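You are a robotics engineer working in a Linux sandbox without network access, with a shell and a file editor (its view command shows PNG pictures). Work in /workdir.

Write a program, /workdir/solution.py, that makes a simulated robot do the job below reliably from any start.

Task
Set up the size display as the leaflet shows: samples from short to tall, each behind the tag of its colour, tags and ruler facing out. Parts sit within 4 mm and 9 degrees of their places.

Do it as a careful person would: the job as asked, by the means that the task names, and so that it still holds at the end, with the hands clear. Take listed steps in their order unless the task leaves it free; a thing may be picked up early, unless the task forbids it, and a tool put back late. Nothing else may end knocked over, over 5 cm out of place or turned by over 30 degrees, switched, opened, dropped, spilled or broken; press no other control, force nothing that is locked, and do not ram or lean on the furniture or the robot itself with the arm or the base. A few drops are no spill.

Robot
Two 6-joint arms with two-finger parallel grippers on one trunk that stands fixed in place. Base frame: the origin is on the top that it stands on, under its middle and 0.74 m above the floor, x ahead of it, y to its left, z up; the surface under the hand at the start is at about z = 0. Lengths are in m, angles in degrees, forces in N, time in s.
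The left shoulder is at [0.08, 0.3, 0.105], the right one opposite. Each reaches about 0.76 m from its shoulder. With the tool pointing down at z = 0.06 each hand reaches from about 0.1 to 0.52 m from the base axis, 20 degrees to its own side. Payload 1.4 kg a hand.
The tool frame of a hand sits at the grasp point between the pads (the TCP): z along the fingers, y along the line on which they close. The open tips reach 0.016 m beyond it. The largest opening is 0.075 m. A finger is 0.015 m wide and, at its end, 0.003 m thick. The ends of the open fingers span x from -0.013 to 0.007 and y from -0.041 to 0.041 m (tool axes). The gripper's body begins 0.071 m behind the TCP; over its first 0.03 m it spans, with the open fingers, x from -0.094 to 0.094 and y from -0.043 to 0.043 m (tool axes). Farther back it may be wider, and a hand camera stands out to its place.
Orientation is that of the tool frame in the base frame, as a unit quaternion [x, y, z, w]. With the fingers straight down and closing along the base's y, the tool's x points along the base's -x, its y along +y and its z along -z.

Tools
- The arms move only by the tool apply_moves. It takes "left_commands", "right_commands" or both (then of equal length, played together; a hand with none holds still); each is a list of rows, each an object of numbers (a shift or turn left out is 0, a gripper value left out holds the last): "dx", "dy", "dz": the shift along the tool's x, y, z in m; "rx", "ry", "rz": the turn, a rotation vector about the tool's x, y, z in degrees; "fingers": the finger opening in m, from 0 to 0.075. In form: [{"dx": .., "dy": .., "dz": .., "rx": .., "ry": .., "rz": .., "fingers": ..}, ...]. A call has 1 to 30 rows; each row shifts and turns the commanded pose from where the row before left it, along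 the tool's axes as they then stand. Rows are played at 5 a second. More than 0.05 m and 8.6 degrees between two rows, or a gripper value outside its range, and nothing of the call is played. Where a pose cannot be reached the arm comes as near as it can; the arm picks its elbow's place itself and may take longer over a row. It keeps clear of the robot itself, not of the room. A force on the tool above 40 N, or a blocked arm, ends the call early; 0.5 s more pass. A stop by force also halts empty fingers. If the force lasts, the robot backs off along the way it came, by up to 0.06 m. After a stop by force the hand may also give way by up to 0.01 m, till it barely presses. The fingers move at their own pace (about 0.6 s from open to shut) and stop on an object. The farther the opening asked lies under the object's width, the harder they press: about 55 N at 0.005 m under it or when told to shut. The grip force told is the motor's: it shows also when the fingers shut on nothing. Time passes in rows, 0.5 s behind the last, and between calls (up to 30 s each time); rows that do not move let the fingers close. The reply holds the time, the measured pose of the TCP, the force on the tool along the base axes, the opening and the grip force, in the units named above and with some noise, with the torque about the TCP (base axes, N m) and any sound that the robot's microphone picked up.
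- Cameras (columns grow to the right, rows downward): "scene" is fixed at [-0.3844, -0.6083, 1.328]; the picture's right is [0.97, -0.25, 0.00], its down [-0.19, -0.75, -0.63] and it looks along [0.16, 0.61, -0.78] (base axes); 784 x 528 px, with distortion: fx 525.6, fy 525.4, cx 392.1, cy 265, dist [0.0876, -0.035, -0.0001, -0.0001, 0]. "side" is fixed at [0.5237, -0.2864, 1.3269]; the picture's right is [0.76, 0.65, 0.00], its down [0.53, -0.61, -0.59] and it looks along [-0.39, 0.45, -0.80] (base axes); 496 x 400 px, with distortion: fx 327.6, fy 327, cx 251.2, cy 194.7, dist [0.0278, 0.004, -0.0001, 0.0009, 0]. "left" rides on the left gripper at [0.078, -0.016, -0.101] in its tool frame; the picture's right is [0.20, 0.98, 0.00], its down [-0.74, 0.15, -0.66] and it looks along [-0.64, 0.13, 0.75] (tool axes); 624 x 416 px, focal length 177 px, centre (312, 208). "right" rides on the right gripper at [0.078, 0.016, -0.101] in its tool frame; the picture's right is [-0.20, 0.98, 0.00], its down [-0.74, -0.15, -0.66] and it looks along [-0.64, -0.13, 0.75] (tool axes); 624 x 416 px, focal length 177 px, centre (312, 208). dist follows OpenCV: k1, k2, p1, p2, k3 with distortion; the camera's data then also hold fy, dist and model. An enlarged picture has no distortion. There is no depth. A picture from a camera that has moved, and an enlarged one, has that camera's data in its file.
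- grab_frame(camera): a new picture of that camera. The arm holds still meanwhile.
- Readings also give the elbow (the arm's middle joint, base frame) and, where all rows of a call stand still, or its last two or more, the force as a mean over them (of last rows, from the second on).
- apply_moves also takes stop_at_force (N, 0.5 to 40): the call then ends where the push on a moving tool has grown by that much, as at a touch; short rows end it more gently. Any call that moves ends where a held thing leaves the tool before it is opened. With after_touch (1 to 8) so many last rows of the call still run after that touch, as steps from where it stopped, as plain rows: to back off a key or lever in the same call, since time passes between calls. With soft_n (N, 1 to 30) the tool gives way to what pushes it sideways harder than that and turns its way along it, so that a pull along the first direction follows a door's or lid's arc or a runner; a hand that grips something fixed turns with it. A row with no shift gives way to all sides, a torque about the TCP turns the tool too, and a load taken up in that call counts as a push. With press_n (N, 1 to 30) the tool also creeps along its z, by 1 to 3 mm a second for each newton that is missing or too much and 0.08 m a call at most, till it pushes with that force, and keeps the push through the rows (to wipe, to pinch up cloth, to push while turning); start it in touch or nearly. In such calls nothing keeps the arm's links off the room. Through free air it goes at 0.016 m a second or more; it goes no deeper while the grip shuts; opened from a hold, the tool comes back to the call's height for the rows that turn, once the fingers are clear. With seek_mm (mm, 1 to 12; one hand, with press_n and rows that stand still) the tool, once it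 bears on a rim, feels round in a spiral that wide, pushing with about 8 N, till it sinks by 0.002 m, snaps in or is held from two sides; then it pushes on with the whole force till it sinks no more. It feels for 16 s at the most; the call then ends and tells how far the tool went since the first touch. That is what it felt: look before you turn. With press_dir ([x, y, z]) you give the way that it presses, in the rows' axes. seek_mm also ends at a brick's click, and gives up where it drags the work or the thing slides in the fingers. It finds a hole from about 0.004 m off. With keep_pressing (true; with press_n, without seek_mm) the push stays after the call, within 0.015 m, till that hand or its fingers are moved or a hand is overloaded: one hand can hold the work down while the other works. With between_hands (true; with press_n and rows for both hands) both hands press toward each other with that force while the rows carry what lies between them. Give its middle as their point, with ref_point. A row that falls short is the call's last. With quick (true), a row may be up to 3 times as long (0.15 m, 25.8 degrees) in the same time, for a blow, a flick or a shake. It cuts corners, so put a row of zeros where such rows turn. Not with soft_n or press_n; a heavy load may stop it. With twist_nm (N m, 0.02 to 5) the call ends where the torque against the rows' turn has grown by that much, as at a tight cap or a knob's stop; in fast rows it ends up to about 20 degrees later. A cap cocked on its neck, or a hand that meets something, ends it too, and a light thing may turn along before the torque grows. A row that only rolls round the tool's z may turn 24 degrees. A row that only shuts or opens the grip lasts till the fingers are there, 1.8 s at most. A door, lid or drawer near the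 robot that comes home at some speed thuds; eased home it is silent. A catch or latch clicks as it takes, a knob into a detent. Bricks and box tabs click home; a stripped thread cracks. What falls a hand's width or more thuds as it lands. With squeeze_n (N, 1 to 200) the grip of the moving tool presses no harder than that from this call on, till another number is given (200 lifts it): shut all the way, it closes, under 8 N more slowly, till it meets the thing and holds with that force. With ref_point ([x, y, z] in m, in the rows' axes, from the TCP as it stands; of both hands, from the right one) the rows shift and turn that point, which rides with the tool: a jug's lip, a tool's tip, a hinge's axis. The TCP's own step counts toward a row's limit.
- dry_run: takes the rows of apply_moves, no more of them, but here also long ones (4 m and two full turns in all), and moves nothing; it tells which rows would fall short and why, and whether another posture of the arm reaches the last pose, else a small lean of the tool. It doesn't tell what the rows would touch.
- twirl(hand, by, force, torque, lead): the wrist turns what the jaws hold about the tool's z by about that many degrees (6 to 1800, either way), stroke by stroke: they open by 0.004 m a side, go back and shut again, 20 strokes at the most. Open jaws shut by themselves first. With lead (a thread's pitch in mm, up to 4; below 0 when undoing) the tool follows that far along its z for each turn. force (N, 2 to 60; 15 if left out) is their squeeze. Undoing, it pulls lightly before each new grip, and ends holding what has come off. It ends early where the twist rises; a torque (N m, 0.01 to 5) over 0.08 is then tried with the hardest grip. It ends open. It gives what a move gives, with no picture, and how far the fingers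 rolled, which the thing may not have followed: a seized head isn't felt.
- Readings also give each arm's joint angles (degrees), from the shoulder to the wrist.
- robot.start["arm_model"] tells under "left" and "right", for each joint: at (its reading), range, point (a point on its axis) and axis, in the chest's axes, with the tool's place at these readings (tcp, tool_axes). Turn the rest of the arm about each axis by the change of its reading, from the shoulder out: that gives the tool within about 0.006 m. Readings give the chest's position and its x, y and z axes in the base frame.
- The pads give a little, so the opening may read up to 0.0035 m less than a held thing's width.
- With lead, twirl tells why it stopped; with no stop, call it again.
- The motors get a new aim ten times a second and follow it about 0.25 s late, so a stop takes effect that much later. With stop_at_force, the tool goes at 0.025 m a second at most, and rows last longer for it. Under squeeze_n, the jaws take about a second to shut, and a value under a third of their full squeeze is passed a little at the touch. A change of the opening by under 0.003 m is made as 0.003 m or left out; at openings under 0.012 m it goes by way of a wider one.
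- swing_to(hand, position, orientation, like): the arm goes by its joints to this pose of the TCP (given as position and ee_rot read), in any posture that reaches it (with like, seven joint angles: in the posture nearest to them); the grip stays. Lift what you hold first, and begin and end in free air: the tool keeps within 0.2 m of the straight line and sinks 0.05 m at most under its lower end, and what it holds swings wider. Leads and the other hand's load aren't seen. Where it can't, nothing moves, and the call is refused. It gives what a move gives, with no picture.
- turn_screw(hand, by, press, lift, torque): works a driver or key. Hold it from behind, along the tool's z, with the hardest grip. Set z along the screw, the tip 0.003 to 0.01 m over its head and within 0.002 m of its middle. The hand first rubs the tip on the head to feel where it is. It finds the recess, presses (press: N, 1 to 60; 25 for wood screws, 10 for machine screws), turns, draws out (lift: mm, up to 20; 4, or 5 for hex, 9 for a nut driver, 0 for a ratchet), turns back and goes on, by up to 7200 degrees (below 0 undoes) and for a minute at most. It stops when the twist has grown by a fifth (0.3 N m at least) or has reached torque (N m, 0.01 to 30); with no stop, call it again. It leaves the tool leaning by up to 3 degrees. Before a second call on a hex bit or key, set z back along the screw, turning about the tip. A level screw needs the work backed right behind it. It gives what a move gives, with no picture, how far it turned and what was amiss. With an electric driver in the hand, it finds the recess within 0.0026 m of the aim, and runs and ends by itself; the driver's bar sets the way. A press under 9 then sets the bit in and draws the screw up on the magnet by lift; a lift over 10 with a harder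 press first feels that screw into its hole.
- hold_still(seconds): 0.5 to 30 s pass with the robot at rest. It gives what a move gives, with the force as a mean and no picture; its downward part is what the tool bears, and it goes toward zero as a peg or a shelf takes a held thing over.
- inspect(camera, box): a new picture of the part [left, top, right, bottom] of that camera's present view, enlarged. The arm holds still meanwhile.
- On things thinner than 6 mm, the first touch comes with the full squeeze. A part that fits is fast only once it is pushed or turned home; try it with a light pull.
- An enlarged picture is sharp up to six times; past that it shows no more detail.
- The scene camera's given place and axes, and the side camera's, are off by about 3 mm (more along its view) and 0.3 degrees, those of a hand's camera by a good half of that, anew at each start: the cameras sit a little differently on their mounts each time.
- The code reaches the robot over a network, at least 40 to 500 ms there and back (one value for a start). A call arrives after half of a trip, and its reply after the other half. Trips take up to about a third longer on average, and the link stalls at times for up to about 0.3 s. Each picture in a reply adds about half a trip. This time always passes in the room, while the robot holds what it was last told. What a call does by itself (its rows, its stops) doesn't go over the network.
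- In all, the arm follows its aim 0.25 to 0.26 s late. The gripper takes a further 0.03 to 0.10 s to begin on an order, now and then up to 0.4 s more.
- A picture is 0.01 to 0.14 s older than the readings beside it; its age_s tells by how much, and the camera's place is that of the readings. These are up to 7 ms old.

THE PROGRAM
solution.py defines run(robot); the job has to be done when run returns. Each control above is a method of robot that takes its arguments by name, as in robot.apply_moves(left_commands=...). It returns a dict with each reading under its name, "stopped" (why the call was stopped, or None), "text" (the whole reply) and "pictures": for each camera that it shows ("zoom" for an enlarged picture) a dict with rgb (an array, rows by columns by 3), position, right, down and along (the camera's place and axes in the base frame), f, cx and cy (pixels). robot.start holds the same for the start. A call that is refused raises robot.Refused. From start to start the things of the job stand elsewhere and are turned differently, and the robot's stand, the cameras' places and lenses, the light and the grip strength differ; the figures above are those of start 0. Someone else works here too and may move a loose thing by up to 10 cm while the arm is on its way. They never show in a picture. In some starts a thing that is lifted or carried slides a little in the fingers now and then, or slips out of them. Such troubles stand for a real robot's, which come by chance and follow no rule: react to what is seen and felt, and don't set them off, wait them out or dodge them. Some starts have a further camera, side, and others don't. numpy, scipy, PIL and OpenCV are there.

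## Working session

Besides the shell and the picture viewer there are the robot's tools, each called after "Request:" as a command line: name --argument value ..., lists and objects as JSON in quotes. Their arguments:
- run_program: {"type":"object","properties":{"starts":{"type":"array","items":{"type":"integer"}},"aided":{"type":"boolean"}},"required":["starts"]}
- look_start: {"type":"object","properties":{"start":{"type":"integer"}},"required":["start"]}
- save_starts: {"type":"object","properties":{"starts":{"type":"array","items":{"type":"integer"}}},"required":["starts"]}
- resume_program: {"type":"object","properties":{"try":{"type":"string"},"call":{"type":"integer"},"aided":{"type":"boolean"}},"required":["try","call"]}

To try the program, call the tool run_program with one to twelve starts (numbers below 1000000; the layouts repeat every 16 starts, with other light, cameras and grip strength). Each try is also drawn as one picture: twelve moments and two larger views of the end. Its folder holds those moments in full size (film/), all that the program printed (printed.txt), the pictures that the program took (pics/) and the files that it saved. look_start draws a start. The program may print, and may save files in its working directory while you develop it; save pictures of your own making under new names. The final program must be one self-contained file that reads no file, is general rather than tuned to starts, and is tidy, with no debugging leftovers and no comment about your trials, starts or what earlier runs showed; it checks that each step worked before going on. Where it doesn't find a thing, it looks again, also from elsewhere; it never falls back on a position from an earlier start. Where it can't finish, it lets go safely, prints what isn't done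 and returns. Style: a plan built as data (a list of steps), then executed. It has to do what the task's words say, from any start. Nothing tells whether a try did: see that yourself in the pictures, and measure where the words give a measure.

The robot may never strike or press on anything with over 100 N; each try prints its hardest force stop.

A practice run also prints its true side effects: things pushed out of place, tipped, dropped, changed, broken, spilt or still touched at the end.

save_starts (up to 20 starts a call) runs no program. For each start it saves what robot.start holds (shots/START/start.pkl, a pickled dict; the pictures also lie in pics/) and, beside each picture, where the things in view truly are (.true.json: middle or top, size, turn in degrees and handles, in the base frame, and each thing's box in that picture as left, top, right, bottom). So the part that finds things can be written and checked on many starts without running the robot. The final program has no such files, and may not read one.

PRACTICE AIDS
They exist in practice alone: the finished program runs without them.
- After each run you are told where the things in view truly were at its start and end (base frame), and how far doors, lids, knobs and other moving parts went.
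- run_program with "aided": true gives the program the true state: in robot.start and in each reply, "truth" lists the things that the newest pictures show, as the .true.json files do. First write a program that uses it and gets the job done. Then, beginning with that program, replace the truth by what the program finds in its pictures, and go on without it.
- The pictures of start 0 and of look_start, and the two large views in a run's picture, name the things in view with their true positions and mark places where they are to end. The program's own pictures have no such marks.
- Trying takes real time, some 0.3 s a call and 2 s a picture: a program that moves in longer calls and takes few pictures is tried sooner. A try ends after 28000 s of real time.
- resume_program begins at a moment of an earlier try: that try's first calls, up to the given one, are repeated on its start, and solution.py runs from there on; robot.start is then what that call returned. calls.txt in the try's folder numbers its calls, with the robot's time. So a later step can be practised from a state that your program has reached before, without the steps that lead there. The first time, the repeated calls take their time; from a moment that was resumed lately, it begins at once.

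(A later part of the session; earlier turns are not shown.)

View /workdir/runs/003_start0/film.png

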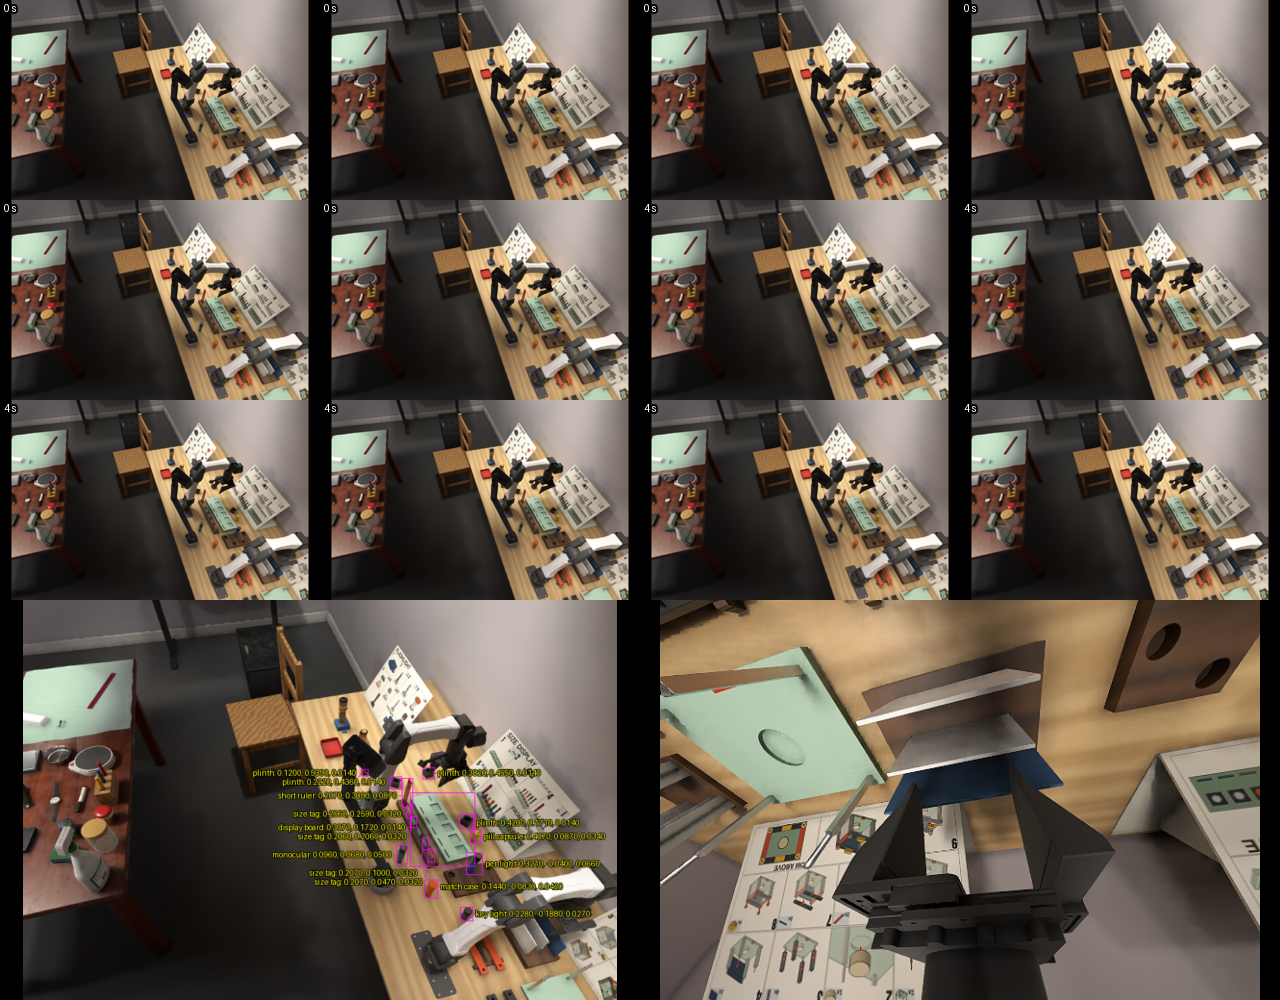

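View /workdir/runs/003_start0/pics/001_zoom.png

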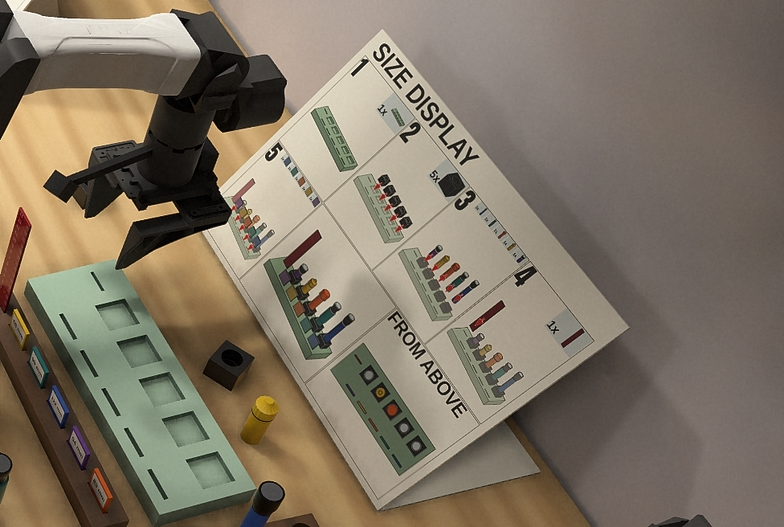

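View /workdir/runs/003_start0/pics/003_zoom.png

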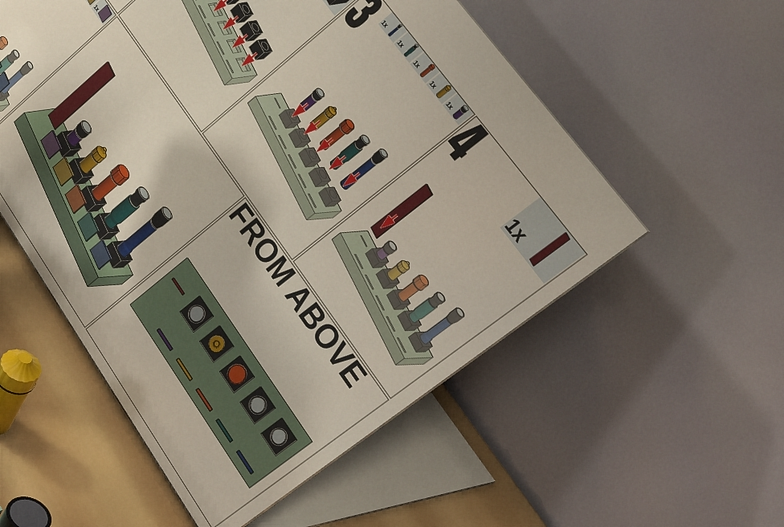

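View /workdir/runs/003_start0/pics/004_zoom.png

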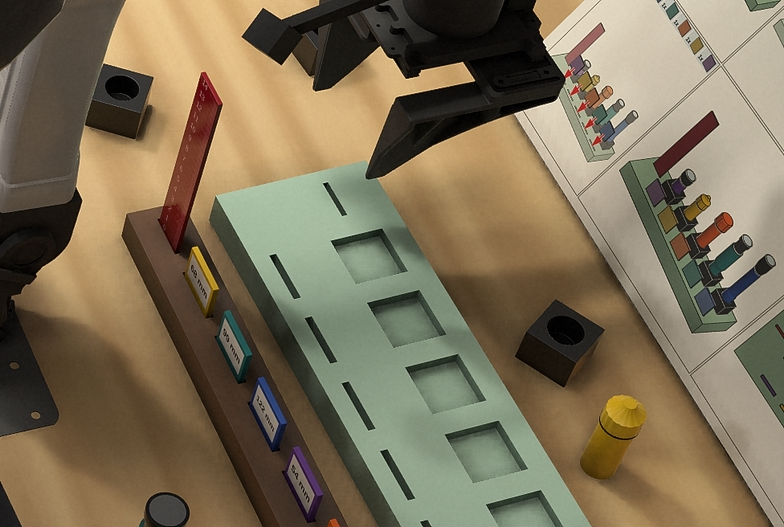

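View /workdir/runs/003_start0/pics/005_zoom.png

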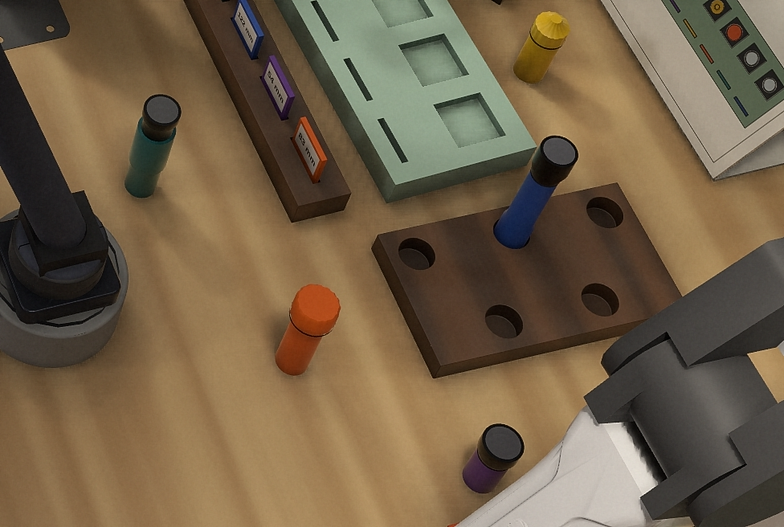

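View /workdir/runs/003_start0/pics/008_zoom.png

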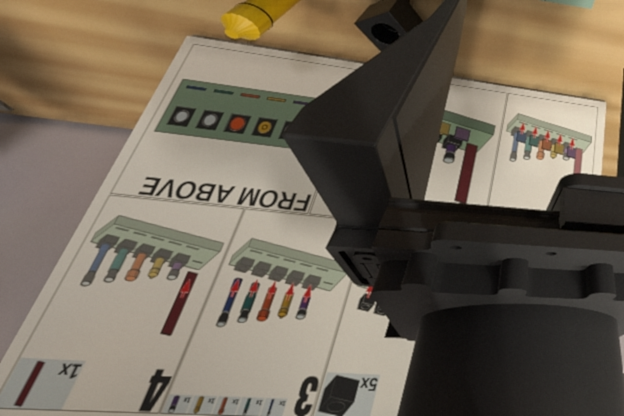

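View /workdir/runs/003_start0/pics/007_zoom.png

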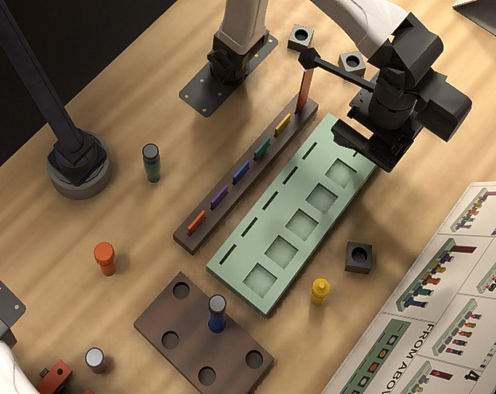

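```bash
cd /workdir; mkdir -p tmp; python3 - <<'E'
import pickle,numpy as np,cv2
ims=[]
for s in range(16):
    d=pickle.load(open(f'shots/{s}/start.pkl','rb'))
    P=d['pictures']; print(s,list(P), 'scene',P['scene']['position'],P['scene']['along'],P['scene']['f'],P['scene']['rgb'].shape, ('side',P['side']['position'],P['side']['f'],P['side']['rgb'].shape) if 'side' in P else '', P['left']['f'],P['left']['rgb'].shape)
    print('    ',d['left_position'],d['right_position'],d['chest position'],d['arm_model']['left']['point'][0],d['arm_model']['right']['point'][0])
    im=P['scene']['rgb'].copy(); cv2.putText(im,str(s),(10,40),0,1.3,(255,255,0),2); ims.append(im)
for k in range(4):
    a=ims[4*k:4*k+4]
    H=max(i.shape[0] for i in a);W=max(i.shape[1] for i in a)
    a=[cv2.copyMakeBorder(i,0,H-i.shape[0],0,W-i.shape[1],0) for i in a]
    cv2.imwrite(f'tmp/sc{k}.png',np.vstack([np.hstack(a[:2]),np.hstack(a[2:])])[...,::-1])
E
```

```text
0 ['scene', 'right', 'left', 'side'] scene [-0.3844 -0.6083  1.328 ] [ 0.1563  0.6083 -0.7782] 525.6 (528, 784, 3) ('side', array([ 0.5237, -0.2864,  1.3269]), 327.6, (400, 496, 3)) 177.0 (416, 624, 3)
     [0.3058, 0.2958, 0.1307] [0.3981, -0.2948, 0.1287] [0.0, -0.0001, 0.1049] [0.06, 0.3, -0.0409] [0.06, -0.3, -0.0409]
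1 ['scene', 'right', 'left', 'side'] scene [-0.2743 -0.6326  1.3183] [ 0.0954  0.6105 -0.7863] 566.3 (528, 784, 3) ('side', array([ 0.3091, -0.7624,  1.5525]), 400.0, (400, 496, 3)) 177.0 (416, 624, 3)
     [0.3982, 0.2944, 0.1257] [0.3989, -0.2974, 0.1212] [0.0001, 0.0001, 0.1049] [0.06, 0.3, -0.0409] [0.06, -0.3, -0.0409]
2 ['scene', 'right', 'left', 'side'] scene [-0.3686 -0.5148  1.4409] [ 0.1783  0.5804 -0.7946] 513.5 (528, 784, 3) ('side', array([ 0.1883, -0.821 ,  1.5717]), 435.3, (400, 496, 3)) 177.0 (416, 624, 3)
     [0.3985, 0.2948, 0.1238] [0.308, -0.2952, 0.1197] [-0.0001, 0.0, 0.105] [0.06, 0.3, -0.0409] [0.06, -0.3, -0.0409]
3 ['scene', 'right', 'left', 'side'] scene [-0.2633 -0.7108  1.1232] [ 0.1051  0.7142 -0.692 ] 549.7 (528, 784, 3) ('side', array([-0.7151, -0.3502,  1.4704]), 337.9, (400, 496, 3)) 177.0 (416, 624, 3)
     [0.3984, 0.2948, 0.1265] [0.3891, -0.2205, 0.1251] [-0.0001, -0.0002, 0.1051] [0.06, 0.3, -0.0409] [0.06, -0.3, -0.0409]
4 ['scene', 'right', 'left', 'side'] scene [-0.3645 -0.7095  1.1764] [ 0.1797  0.6846 -0.7064] 522.9 (528, 784, 3) ('side', array([0.3345, 2.0265, 1.0839]), 282.2, (400, 496, 3)) 177.0 (416, 624, 3)
     [0.1868, 0.5304, 0.1172] [0.3989, -0.2955, 0.123] [0.0001, -0.0002, 0.105] [0.06, 0.3, -0.0409] [0.06, -0.3, -0.0409]
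5 ['scene', 'right', 'left', 'side'] scene [-1.1562 -0.7697  1.4063] [ 0.4419  0.6076 -0.66  ] 536.6 (528, 784, 3) ('side', array([-1.254 ,  1.8451,  1.4063]), 335.1, (400, 496, 3)) 177.0 (416, 624, 3)
     [0.3984, 0.2942, 0.115] [0.3976, -0.2944, 0.1204] [0.0, -0.0, 0.1051] [0.06, 0.3, -0.0409] [0.06, -0.3, -0.0409]
6 ['scene', 'right', 'left', 'side'] scene [-0.4252 -0.3579  1.572 ] [ 0.1514  0.5219 -0.8394] 571.8 (528, 784, 3) ('side', array([ 0.4389, -0.2652,  1.4773]), 323.0, (400, 496, 3)) 177.0 (416, 624, 3)
     [0.3964, 0.2948, 0.1183] [0.3989, -0.2958, 0.1229] [0.0, -0.0003, 0.105] [0.06, 0.3, -0.0409] [0.06, -0.3, -0.0409]
7 ['scene', 'right', 'left', 'side'] scene [-0.1439 -0.6646  1.2799] [ 0.057   0.6309 -0.7738] 541.9 (528, 784, 3) ('side', array([ 0.4484, -0.7146,  1.5663]), 424.9, (400, 496, 3)) 177.0 (416, 624, 3)
     [0.2278, 0.505, 0.1267] [0.3084, -0.2949, 0.1259] [0.0, 0.0, 0.1049] [0.06, 0.3, -0.0409] [0.06, -0.3, -0.0409]
8 ['scene', 'right', 'left', 'side'] scene [-1.1492  3.0314  0.8134] [ 0.3123 -0.8794 -0.3593] 697.1 (528, 784, 3) ('side', array([-1.623 ,  2.0263,  1.2154]), 361.9, (400, 496, 3)) 177.0 (416, 624, 3)
     [0.3965, 0.2949, 0.1151] [0.3982, -0.297, 0.1203] [-0.0001, 0.0001, 0.105] [0.06, 0.3, -0.0409] [0.06, -0.3, -0.0409]
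9 ['scene', 'right', 'left', 'side'] scene [-0.3544 -0.4113  1.5256] [ 0.1496  0.5616 -0.8137] 555.4 (528, 784, 3) ('side', array([ 0.1899, -0.672 ,  1.1497]), 355.1, (400, 496, 3)) 177.0 (416, 624, 3)
     [0.1927, 0.5288, 0.1229] [0.3973, -0.295, 0.1234] [0.0001, 0.0002, 0.1052] [0.06, 0.3, -0.0409] [0.06, -0.3, -0.0409]
10 ['scene', 'right', 'left', 'side'] scene [-0.4071 -0.664   1.2789] [ 0.1945  0.6481 -0.7363] 525.7 (528, 784, 3) ('side', array([-0.6102,  2.0298,  1.3283]), 282.0, (400, 496, 3)) 177.0 (416, 624, 3)
     [0.397, 0.2943, 0.1147] [0.3984, -0.2948, 0.1203] [-0.0001, -0.0, 0.1052] [0.06, 0.3, -0.0409] [0.06, -0.3, -0.0409]
11 ['scene', 'right', 'left', 'side'] scene [-0.4621 -0.663   1.3607] [ 0.1985  0.5578 -0.8059] 499.3 (528, 784, 3) ('side', array([0.5339, 1.0712, 1.526 ]), 297.0, (400, 496, 3)) 177.0 (416, 624, 3)
     [0.3979, 0.2947, 0.1258] [0.3954, -0.2952, 0.125] [-0.0001, 0.0001, 0.105] [0.06, 0.3, -0.0409] [0.06, -0.3, -0.0409]
12 ['scene', 'right', 'left', 'side'] scene [-0.6438 -0.8486  1.554 ] [ 0.2211  0.621  -0.752 ] 607.0 (528, 784, 3) ('side', array([ 0.3575, -0.9163,  0.4315]), 487.0, (400, 496, 3)) 177.0 (416, 624, 3)
     [0.3965, 0.2955, 0.1114] [0.4004, -0.2948, 0.1193] [-0.0, 0.0, 0.105] [0.06, 0.3, -0.0409] [0.06, -0.3, -0.0409]
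13 ['scene', 'right', 'left', 'side'] scene [ 0.6283 -0.0616  1.4309] [-0.4597  0.3183 -0.8291] 419.8 (528, 784, 3) ('side', array([-0.4932,  2.3657,  0.5735]), 314.8, (400, 496, 3)) 177.0 (416, 624, 3)
     [0.3999, 0.2946, 0.1115] [0.3988, -0.295, 0.1234] [-0.0, 0.0001, 0.1048] [0.06, 0.3, -0.0409] [0.06, -0.3, -0.0409]
14 ['scene', 'right', 'left', 'side'] scene [-0.4773 -0.4858  1.4519] [ 0.1885  0.6045 -0.774 ] 567.9 (528, 784, 3) ('side', array([ 0.4275, -0.3   ,  1.4481]), 367.8, (400, 496, 3)) 177.0 (416, 624, 3)
     [0.1599, 0.5399, 0.1251] [0.3934, -0.2951, 0.1274] [0.0, -0.0001, 0.1051] [0.06, 0.3, -0.0409] [0.06, -0.3, -0.0409]
15 ['scene', 'right', 'left', 'side'] scene [-0.3251 -0.623   1.3129] [ 0.1415  0.6225 -0.7697] 554.2 (528, 784, 3) ('side', array([ 0.6253, -0.2749,  1.3129]), 334.9, (400, 496, 3)) 177.0 (416, 624, 3)
     [0.2313, 0.6131, 0.1139] [0.3977, -0.2948, 0.1227] [-0.0, 0.0002, 0.105] [0.06, 0.3, -0.0409] [0.06, -0.3, -0.0409]
```

View /workdir/tmp/sc0.png

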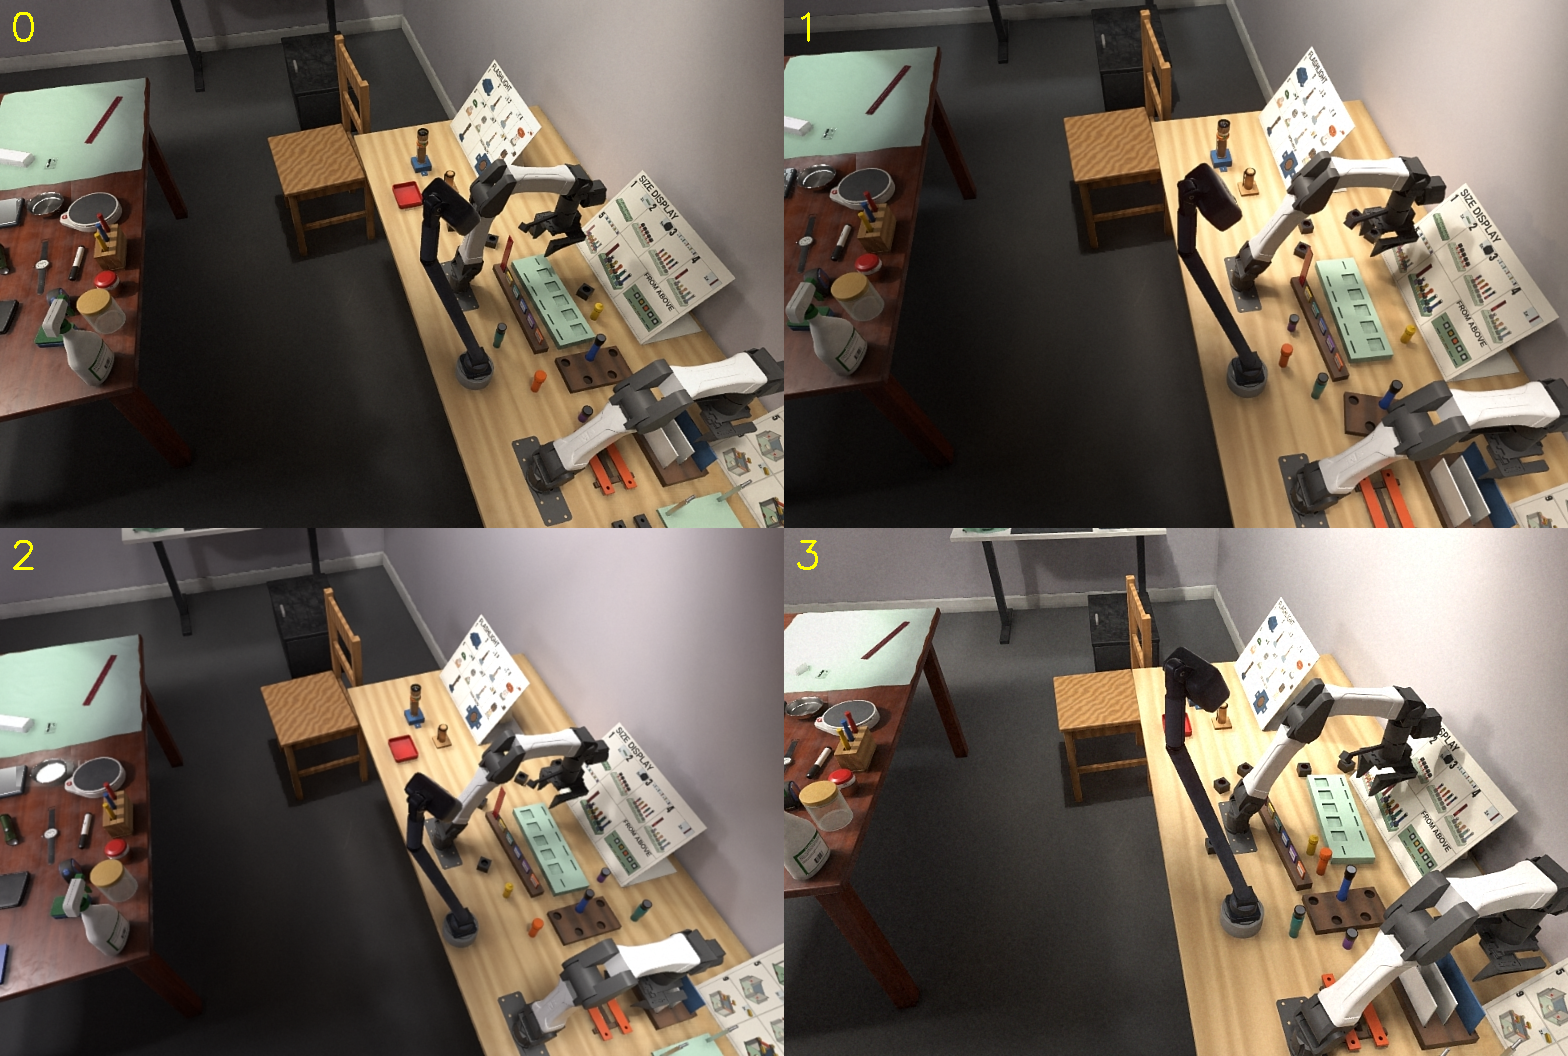

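View /workdir/tmp/sc1.png

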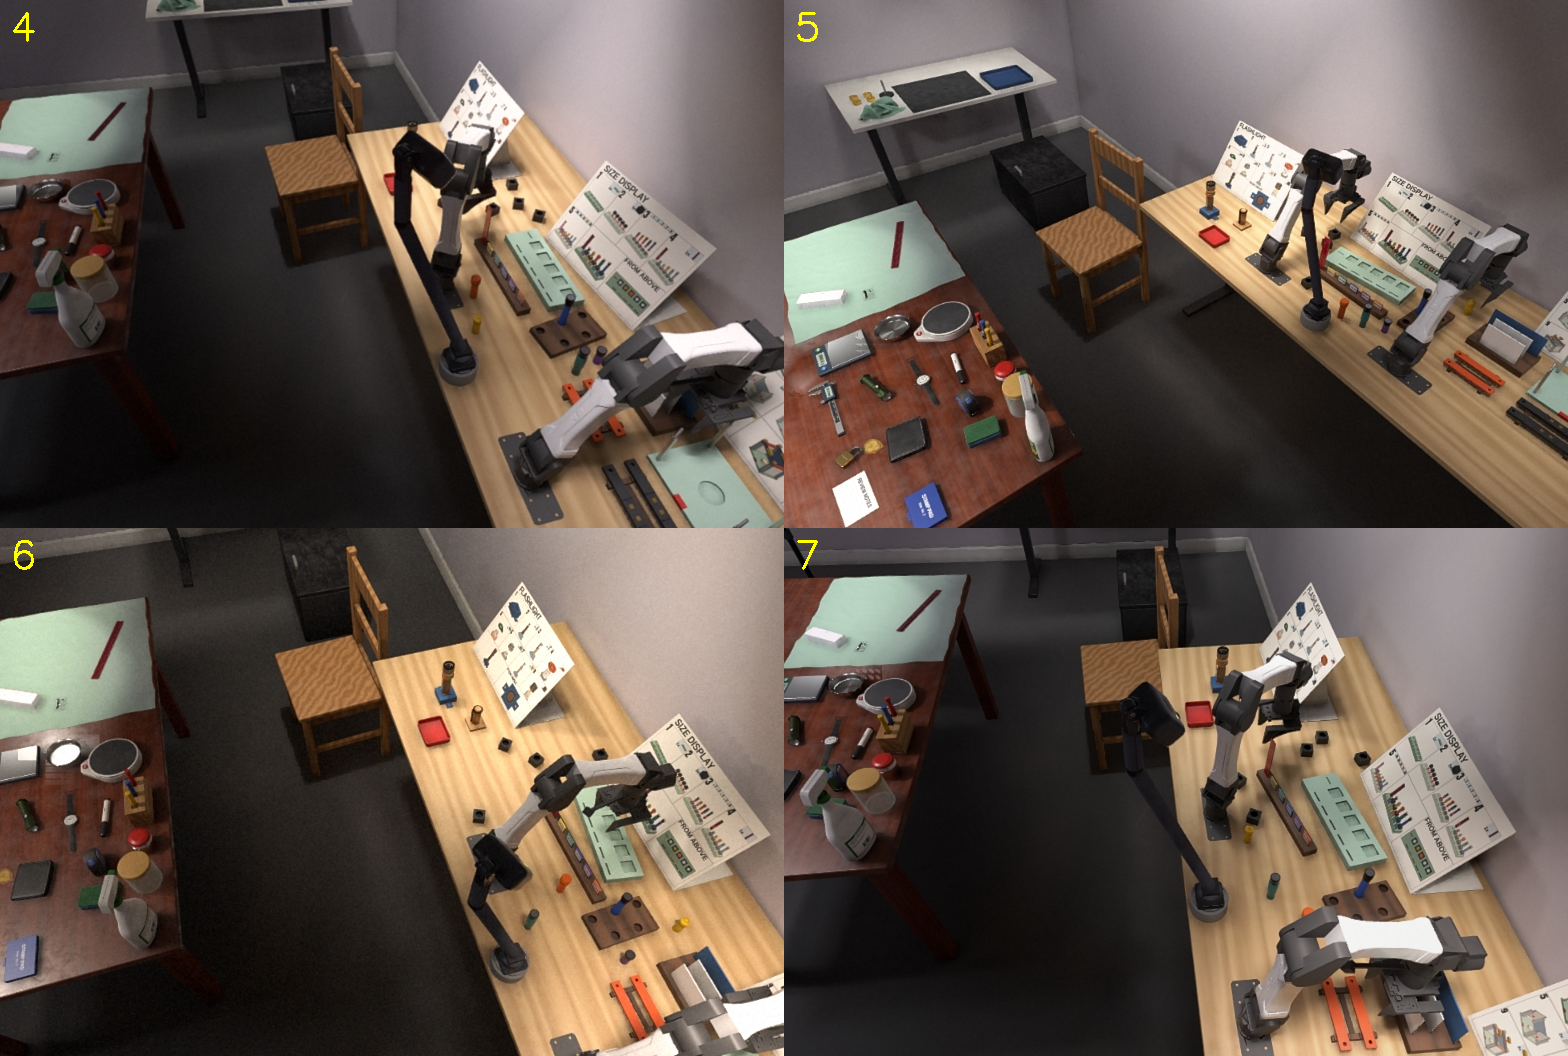

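View /workdir/tmp/sc2.png

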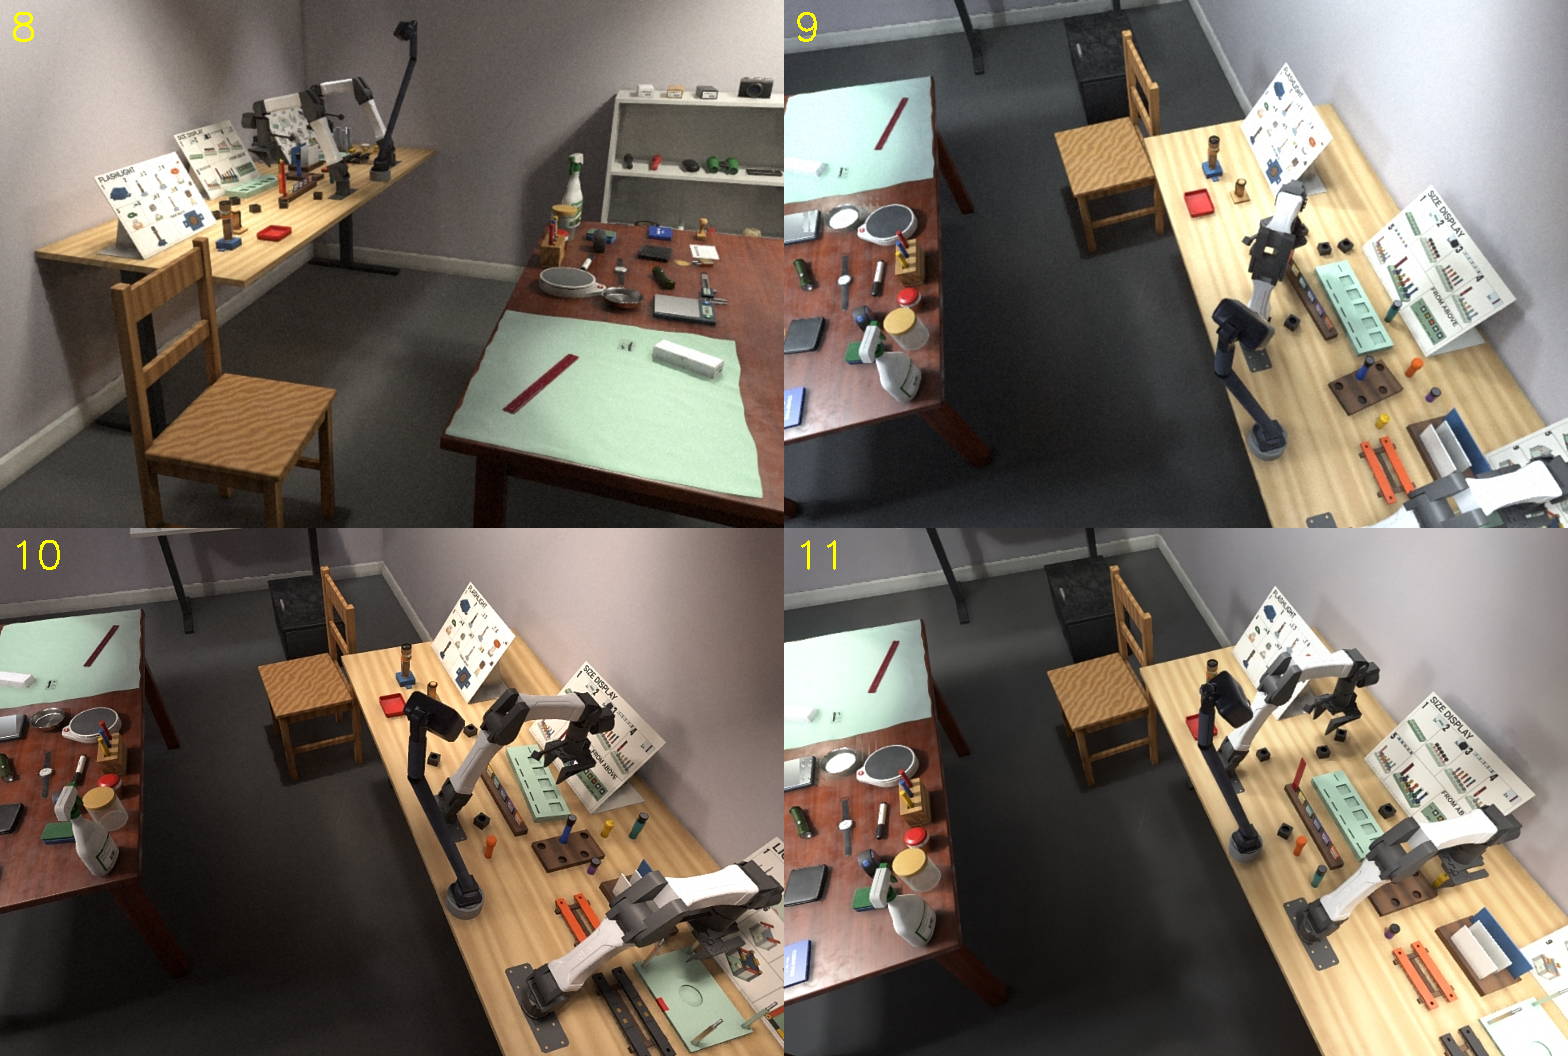

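View /workdir/tmp/sc3.png

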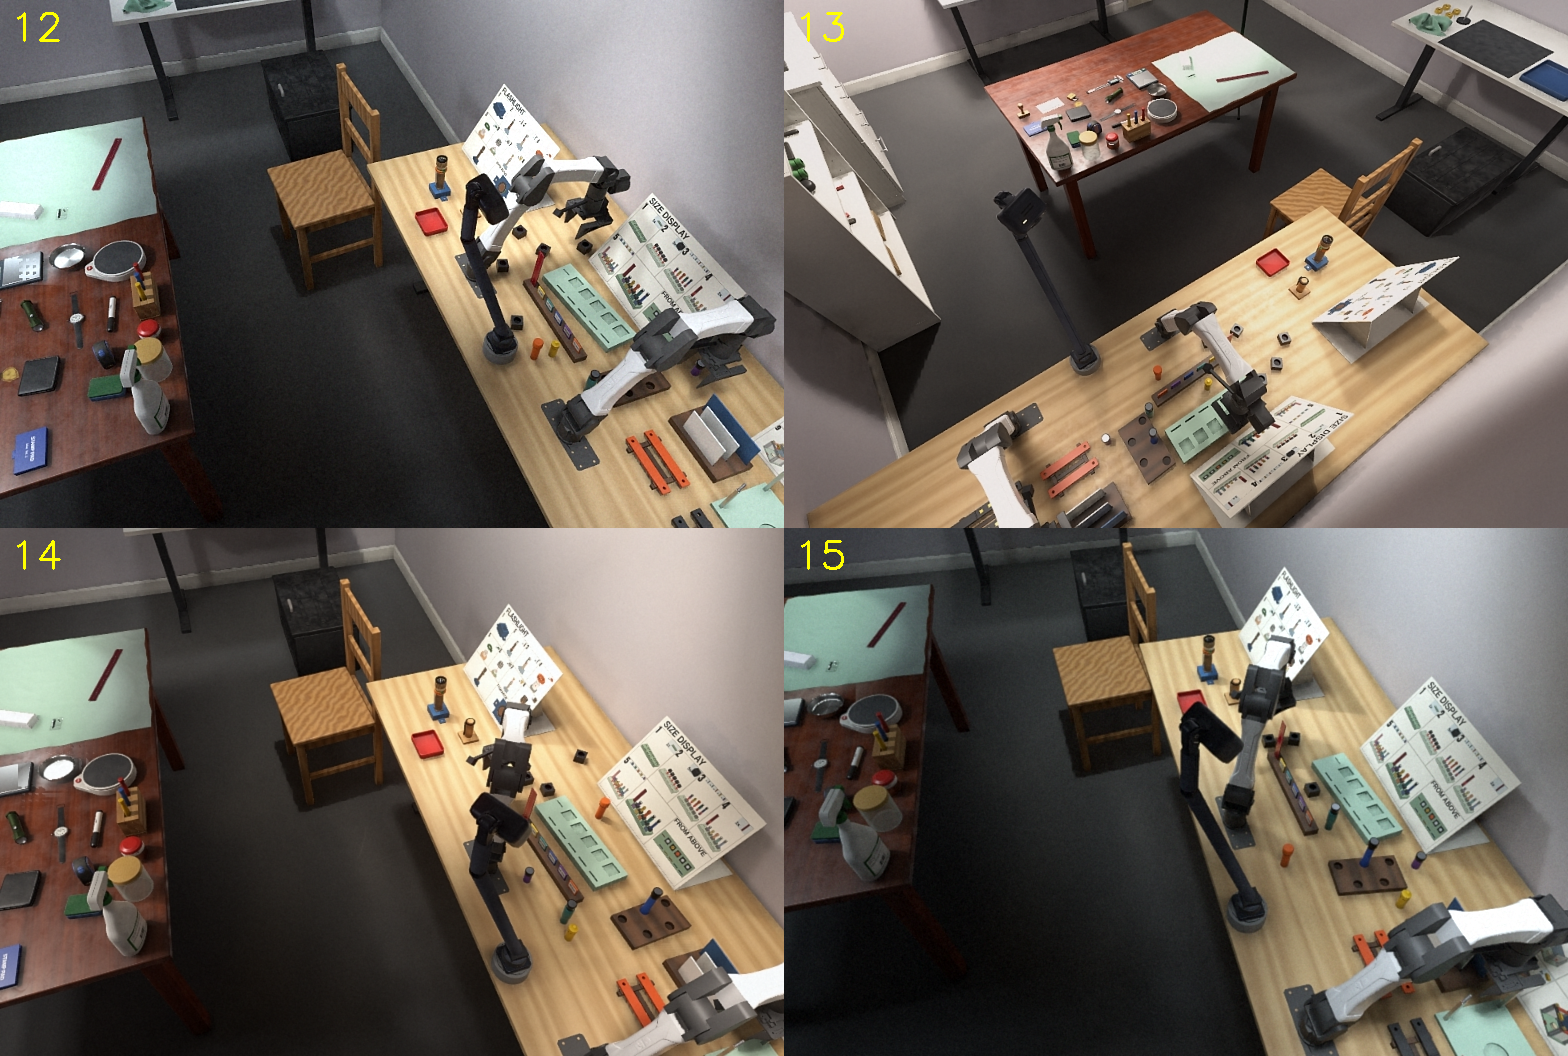

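```bash
cd /workdir
python3 - <<'E'
import pickle,numpy as np
from scipy.spatial.transform import Rotation as Ro
np.set_printoptions(precision=4,suppress=True,linewidth=150)
for hand in ('left','right'):
  for s in (0,1,4,7,15):
    m=pickle.load(open(f'/workdir/shots/{s}/start.pkl','rb'))['arm_model'][hand]
    at=np.radians(m['at']);P=np.array(m['point']);A=np.array(m['axis']);tcp=np.array(m['tcp']);R=np.array(m['tool_axes']).T
    tgt=np.radians([0,0,0,90,90,90,0])
    for i in range(7):
        if i==2: continue
        r=Ro.from_rotvec(A[i]/np.linalg.norm(A[i])*(tgt[i]-at[i])).as_matrix();c=P[i].copy()
        P[i:]=(P[i:]-c)@r.T+c;A[i:]=A[i:]@r.T;tcp=r@(tcp-c)+c;R=r@R
    print(hand,s,P[[0,1,3,4,5,6]].ravel(),tcp); print('    ',A[[0,1,3,4,5,6]].ravel(),R.ravel())
E
```

```text
left 0 [ 0.06    0.3    -0.0409  0.08    0.3    -0.      0.08    0.3     0.264   0.325   0.2999  0.3241  0.3644  0.3     0.25    0.325   0.3     0.2148] [0.281  0.3    0.0837]
     [ 0.      0.     -1.     -0.      1.     -0.     -0.      1.     -0.     -0.      1.     -0.      1.      0.      0.     -0.0001 -0.0001  1.    ] [-1.      0.      0.0001 -0.      1.      0.0001 -0.0001  0.     -1.    ]
left 1 [ 0.06    0.3    -0.0409  0.08    0.3     0.      0.08    0.2999  0.264   0.325   0.3     0.324   0.3645  0.3     0.25    0.325   0.3     0.2147] [0.281  0.3    0.0838]
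     [ 0.      0.     -1.      0.      1.     -0.      0.      1.      0.      0.      1.      0.      1.     -0.0001  0.0002 -0.0002 -0.      1.    ] [-1.      0.      0.0002  0.      1.      0.     -0.0001  0.     -1.    ]
left 4 [ 0.06    0.3    -0.0409  0.08    0.3    -0.      0.08    0.3     0.2641  0.325   0.2999  0.3241  0.3645  0.3     0.2501  0.325   0.3     0.2148] [0.281  0.2999 0.0837]
     [ 0.      0.     -1.      0.0001  1.     -0.      0.0001  1.     -0.      0.0001  1.      0.      1.     -0.0001  0.     -0.      0.0001  1.    ] [-1.      0.0002  0.      0.0002  1.     -0.0001 -0.     -0.0001 -1.    ]
left 7 [ 0.06    0.3    -0.0409  0.08    0.3     0.      0.08    0.3     0.264   0.325   0.3     0.3241  0.3645  0.3     0.25    0.325   0.3     0.2147] [0.281  0.3    0.0837]
     [ 0.  0. -1. -0.  1.  0. -0.  1. -0. -0.  1.  0.  1.  0.  0.  0.  0.  1.] [-1.      0.     -0.      0.      1.     -0.      0.     -0.0001 -1.    ]
left 15 [ 0.06    0.3    -0.0409  0.08    0.2999  0.      0.0799  0.3     0.2641  0.3251  0.2999  0.324   0.3645  0.3     0.2501  0.325   0.3     0.2148] [0.2811 0.2999 0.0837]
     [ 0.      0.     -1.      0.0001  1.     -0.      0.0001  1.      0.      0.0001  1.      0.      1.     -0.0001  0.     -0.0001  0.0001  1.    ] [-1.      0.      0.0001  0.0001  1.     -0.0001 -0.     -0.0002 -1.    ]
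right 0 [ 0.06   -0.3    -0.0409  0.08   -0.3     0.      0.08   -0.2999  0.264   0.325  -0.3     0.3241  0.3645 -0.3     0.2501  0.325  -0.3     0.2148] [ 0.2809 -0.3     0.0837]
     [ 0.      0.      1.     -0.      1.     -0.     -0.      1.      0.     -0.      1.     -0.     -1.     -0.     -0.      0.     -0.0001 -1.    ] [-1.     -0.      0.     -0.0001  1.     -0.0001 -0.     -0.0001 -1.    ]
right 1 [ 0.06   -0.3    -0.0409  0.08   -0.3     0.      0.08   -0.3     0.264   0.325  -0.2999  0.324   0.3645 -0.3     0.25    0.325  -0.3     0.2147] [ 0.281  -0.3     0.0838]
     [ 0.      0.      1.     -0.      1.     -0.     -0.      1.      0.     -0.      1.      0.     -1.     -0.      0.0001 -0.0001 -0.0001 -1.    ] [-1.     -0.0001 -0.0001 -0.0001  1.     -0.0001  0.0001 -0.0001 -1.    ]
right 4 [ 0.06   -0.3    -0.0409  0.08   -0.3     0.      0.08   -0.3     0.264   0.325  -0.3     0.324   0.3644 -0.3     0.2501  0.3249 -0.3     0.2147] [ 0.281  -0.3     0.0837]
     [ 0.      0.      1.      0.      1.     -0.      0.      1.     -0.      0.      1.     -0.     -1.      0.      0.0001 -0.0001  0.     -1.    ] [-1.      0.0001 -0.0001 -0.      1.      0.      0.0001  0.0001 -1.    ]
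right 7 [ 0.06   -0.3    -0.0409  0.08   -0.3    -0.      0.08   -0.2999  0.2641  0.325  -0.3     0.3241  0.3645 -0.3     0.25    0.325  -0.3     0.2148] [ 0.281  -0.3     0.0837]
     [ 0.      0.      1.      0.0001  1.     -0.      0.0001  1.     -0.      0.0001  1.     -0.     -1.      0.0001 -0.0002  0.0002 -0.     -1.    ] [-1.      0.0001  0.0002  0.0002  1.     -0.     -0.0001 -0.     -1.    ]
right 15 [ 0.06   -0.3    -0.0409  0.08   -0.3    -0.      0.08   -0.3     0.264   0.325  -0.3     0.324   0.3645 -0.3     0.25    0.3249 -0.3     0.2147] [ 0.281  -0.3     0.0837]
     [ 0.      0.      1.      0.0001  1.     -0.      0.0001  1.     -0.      0.0001  1.     -0.     -1.      0.0001 -0.     -0.      0.     -1.    ] [-1.      0.0001 -0.      0.0001  1.      0.      0.      0.     -1.    ]
```

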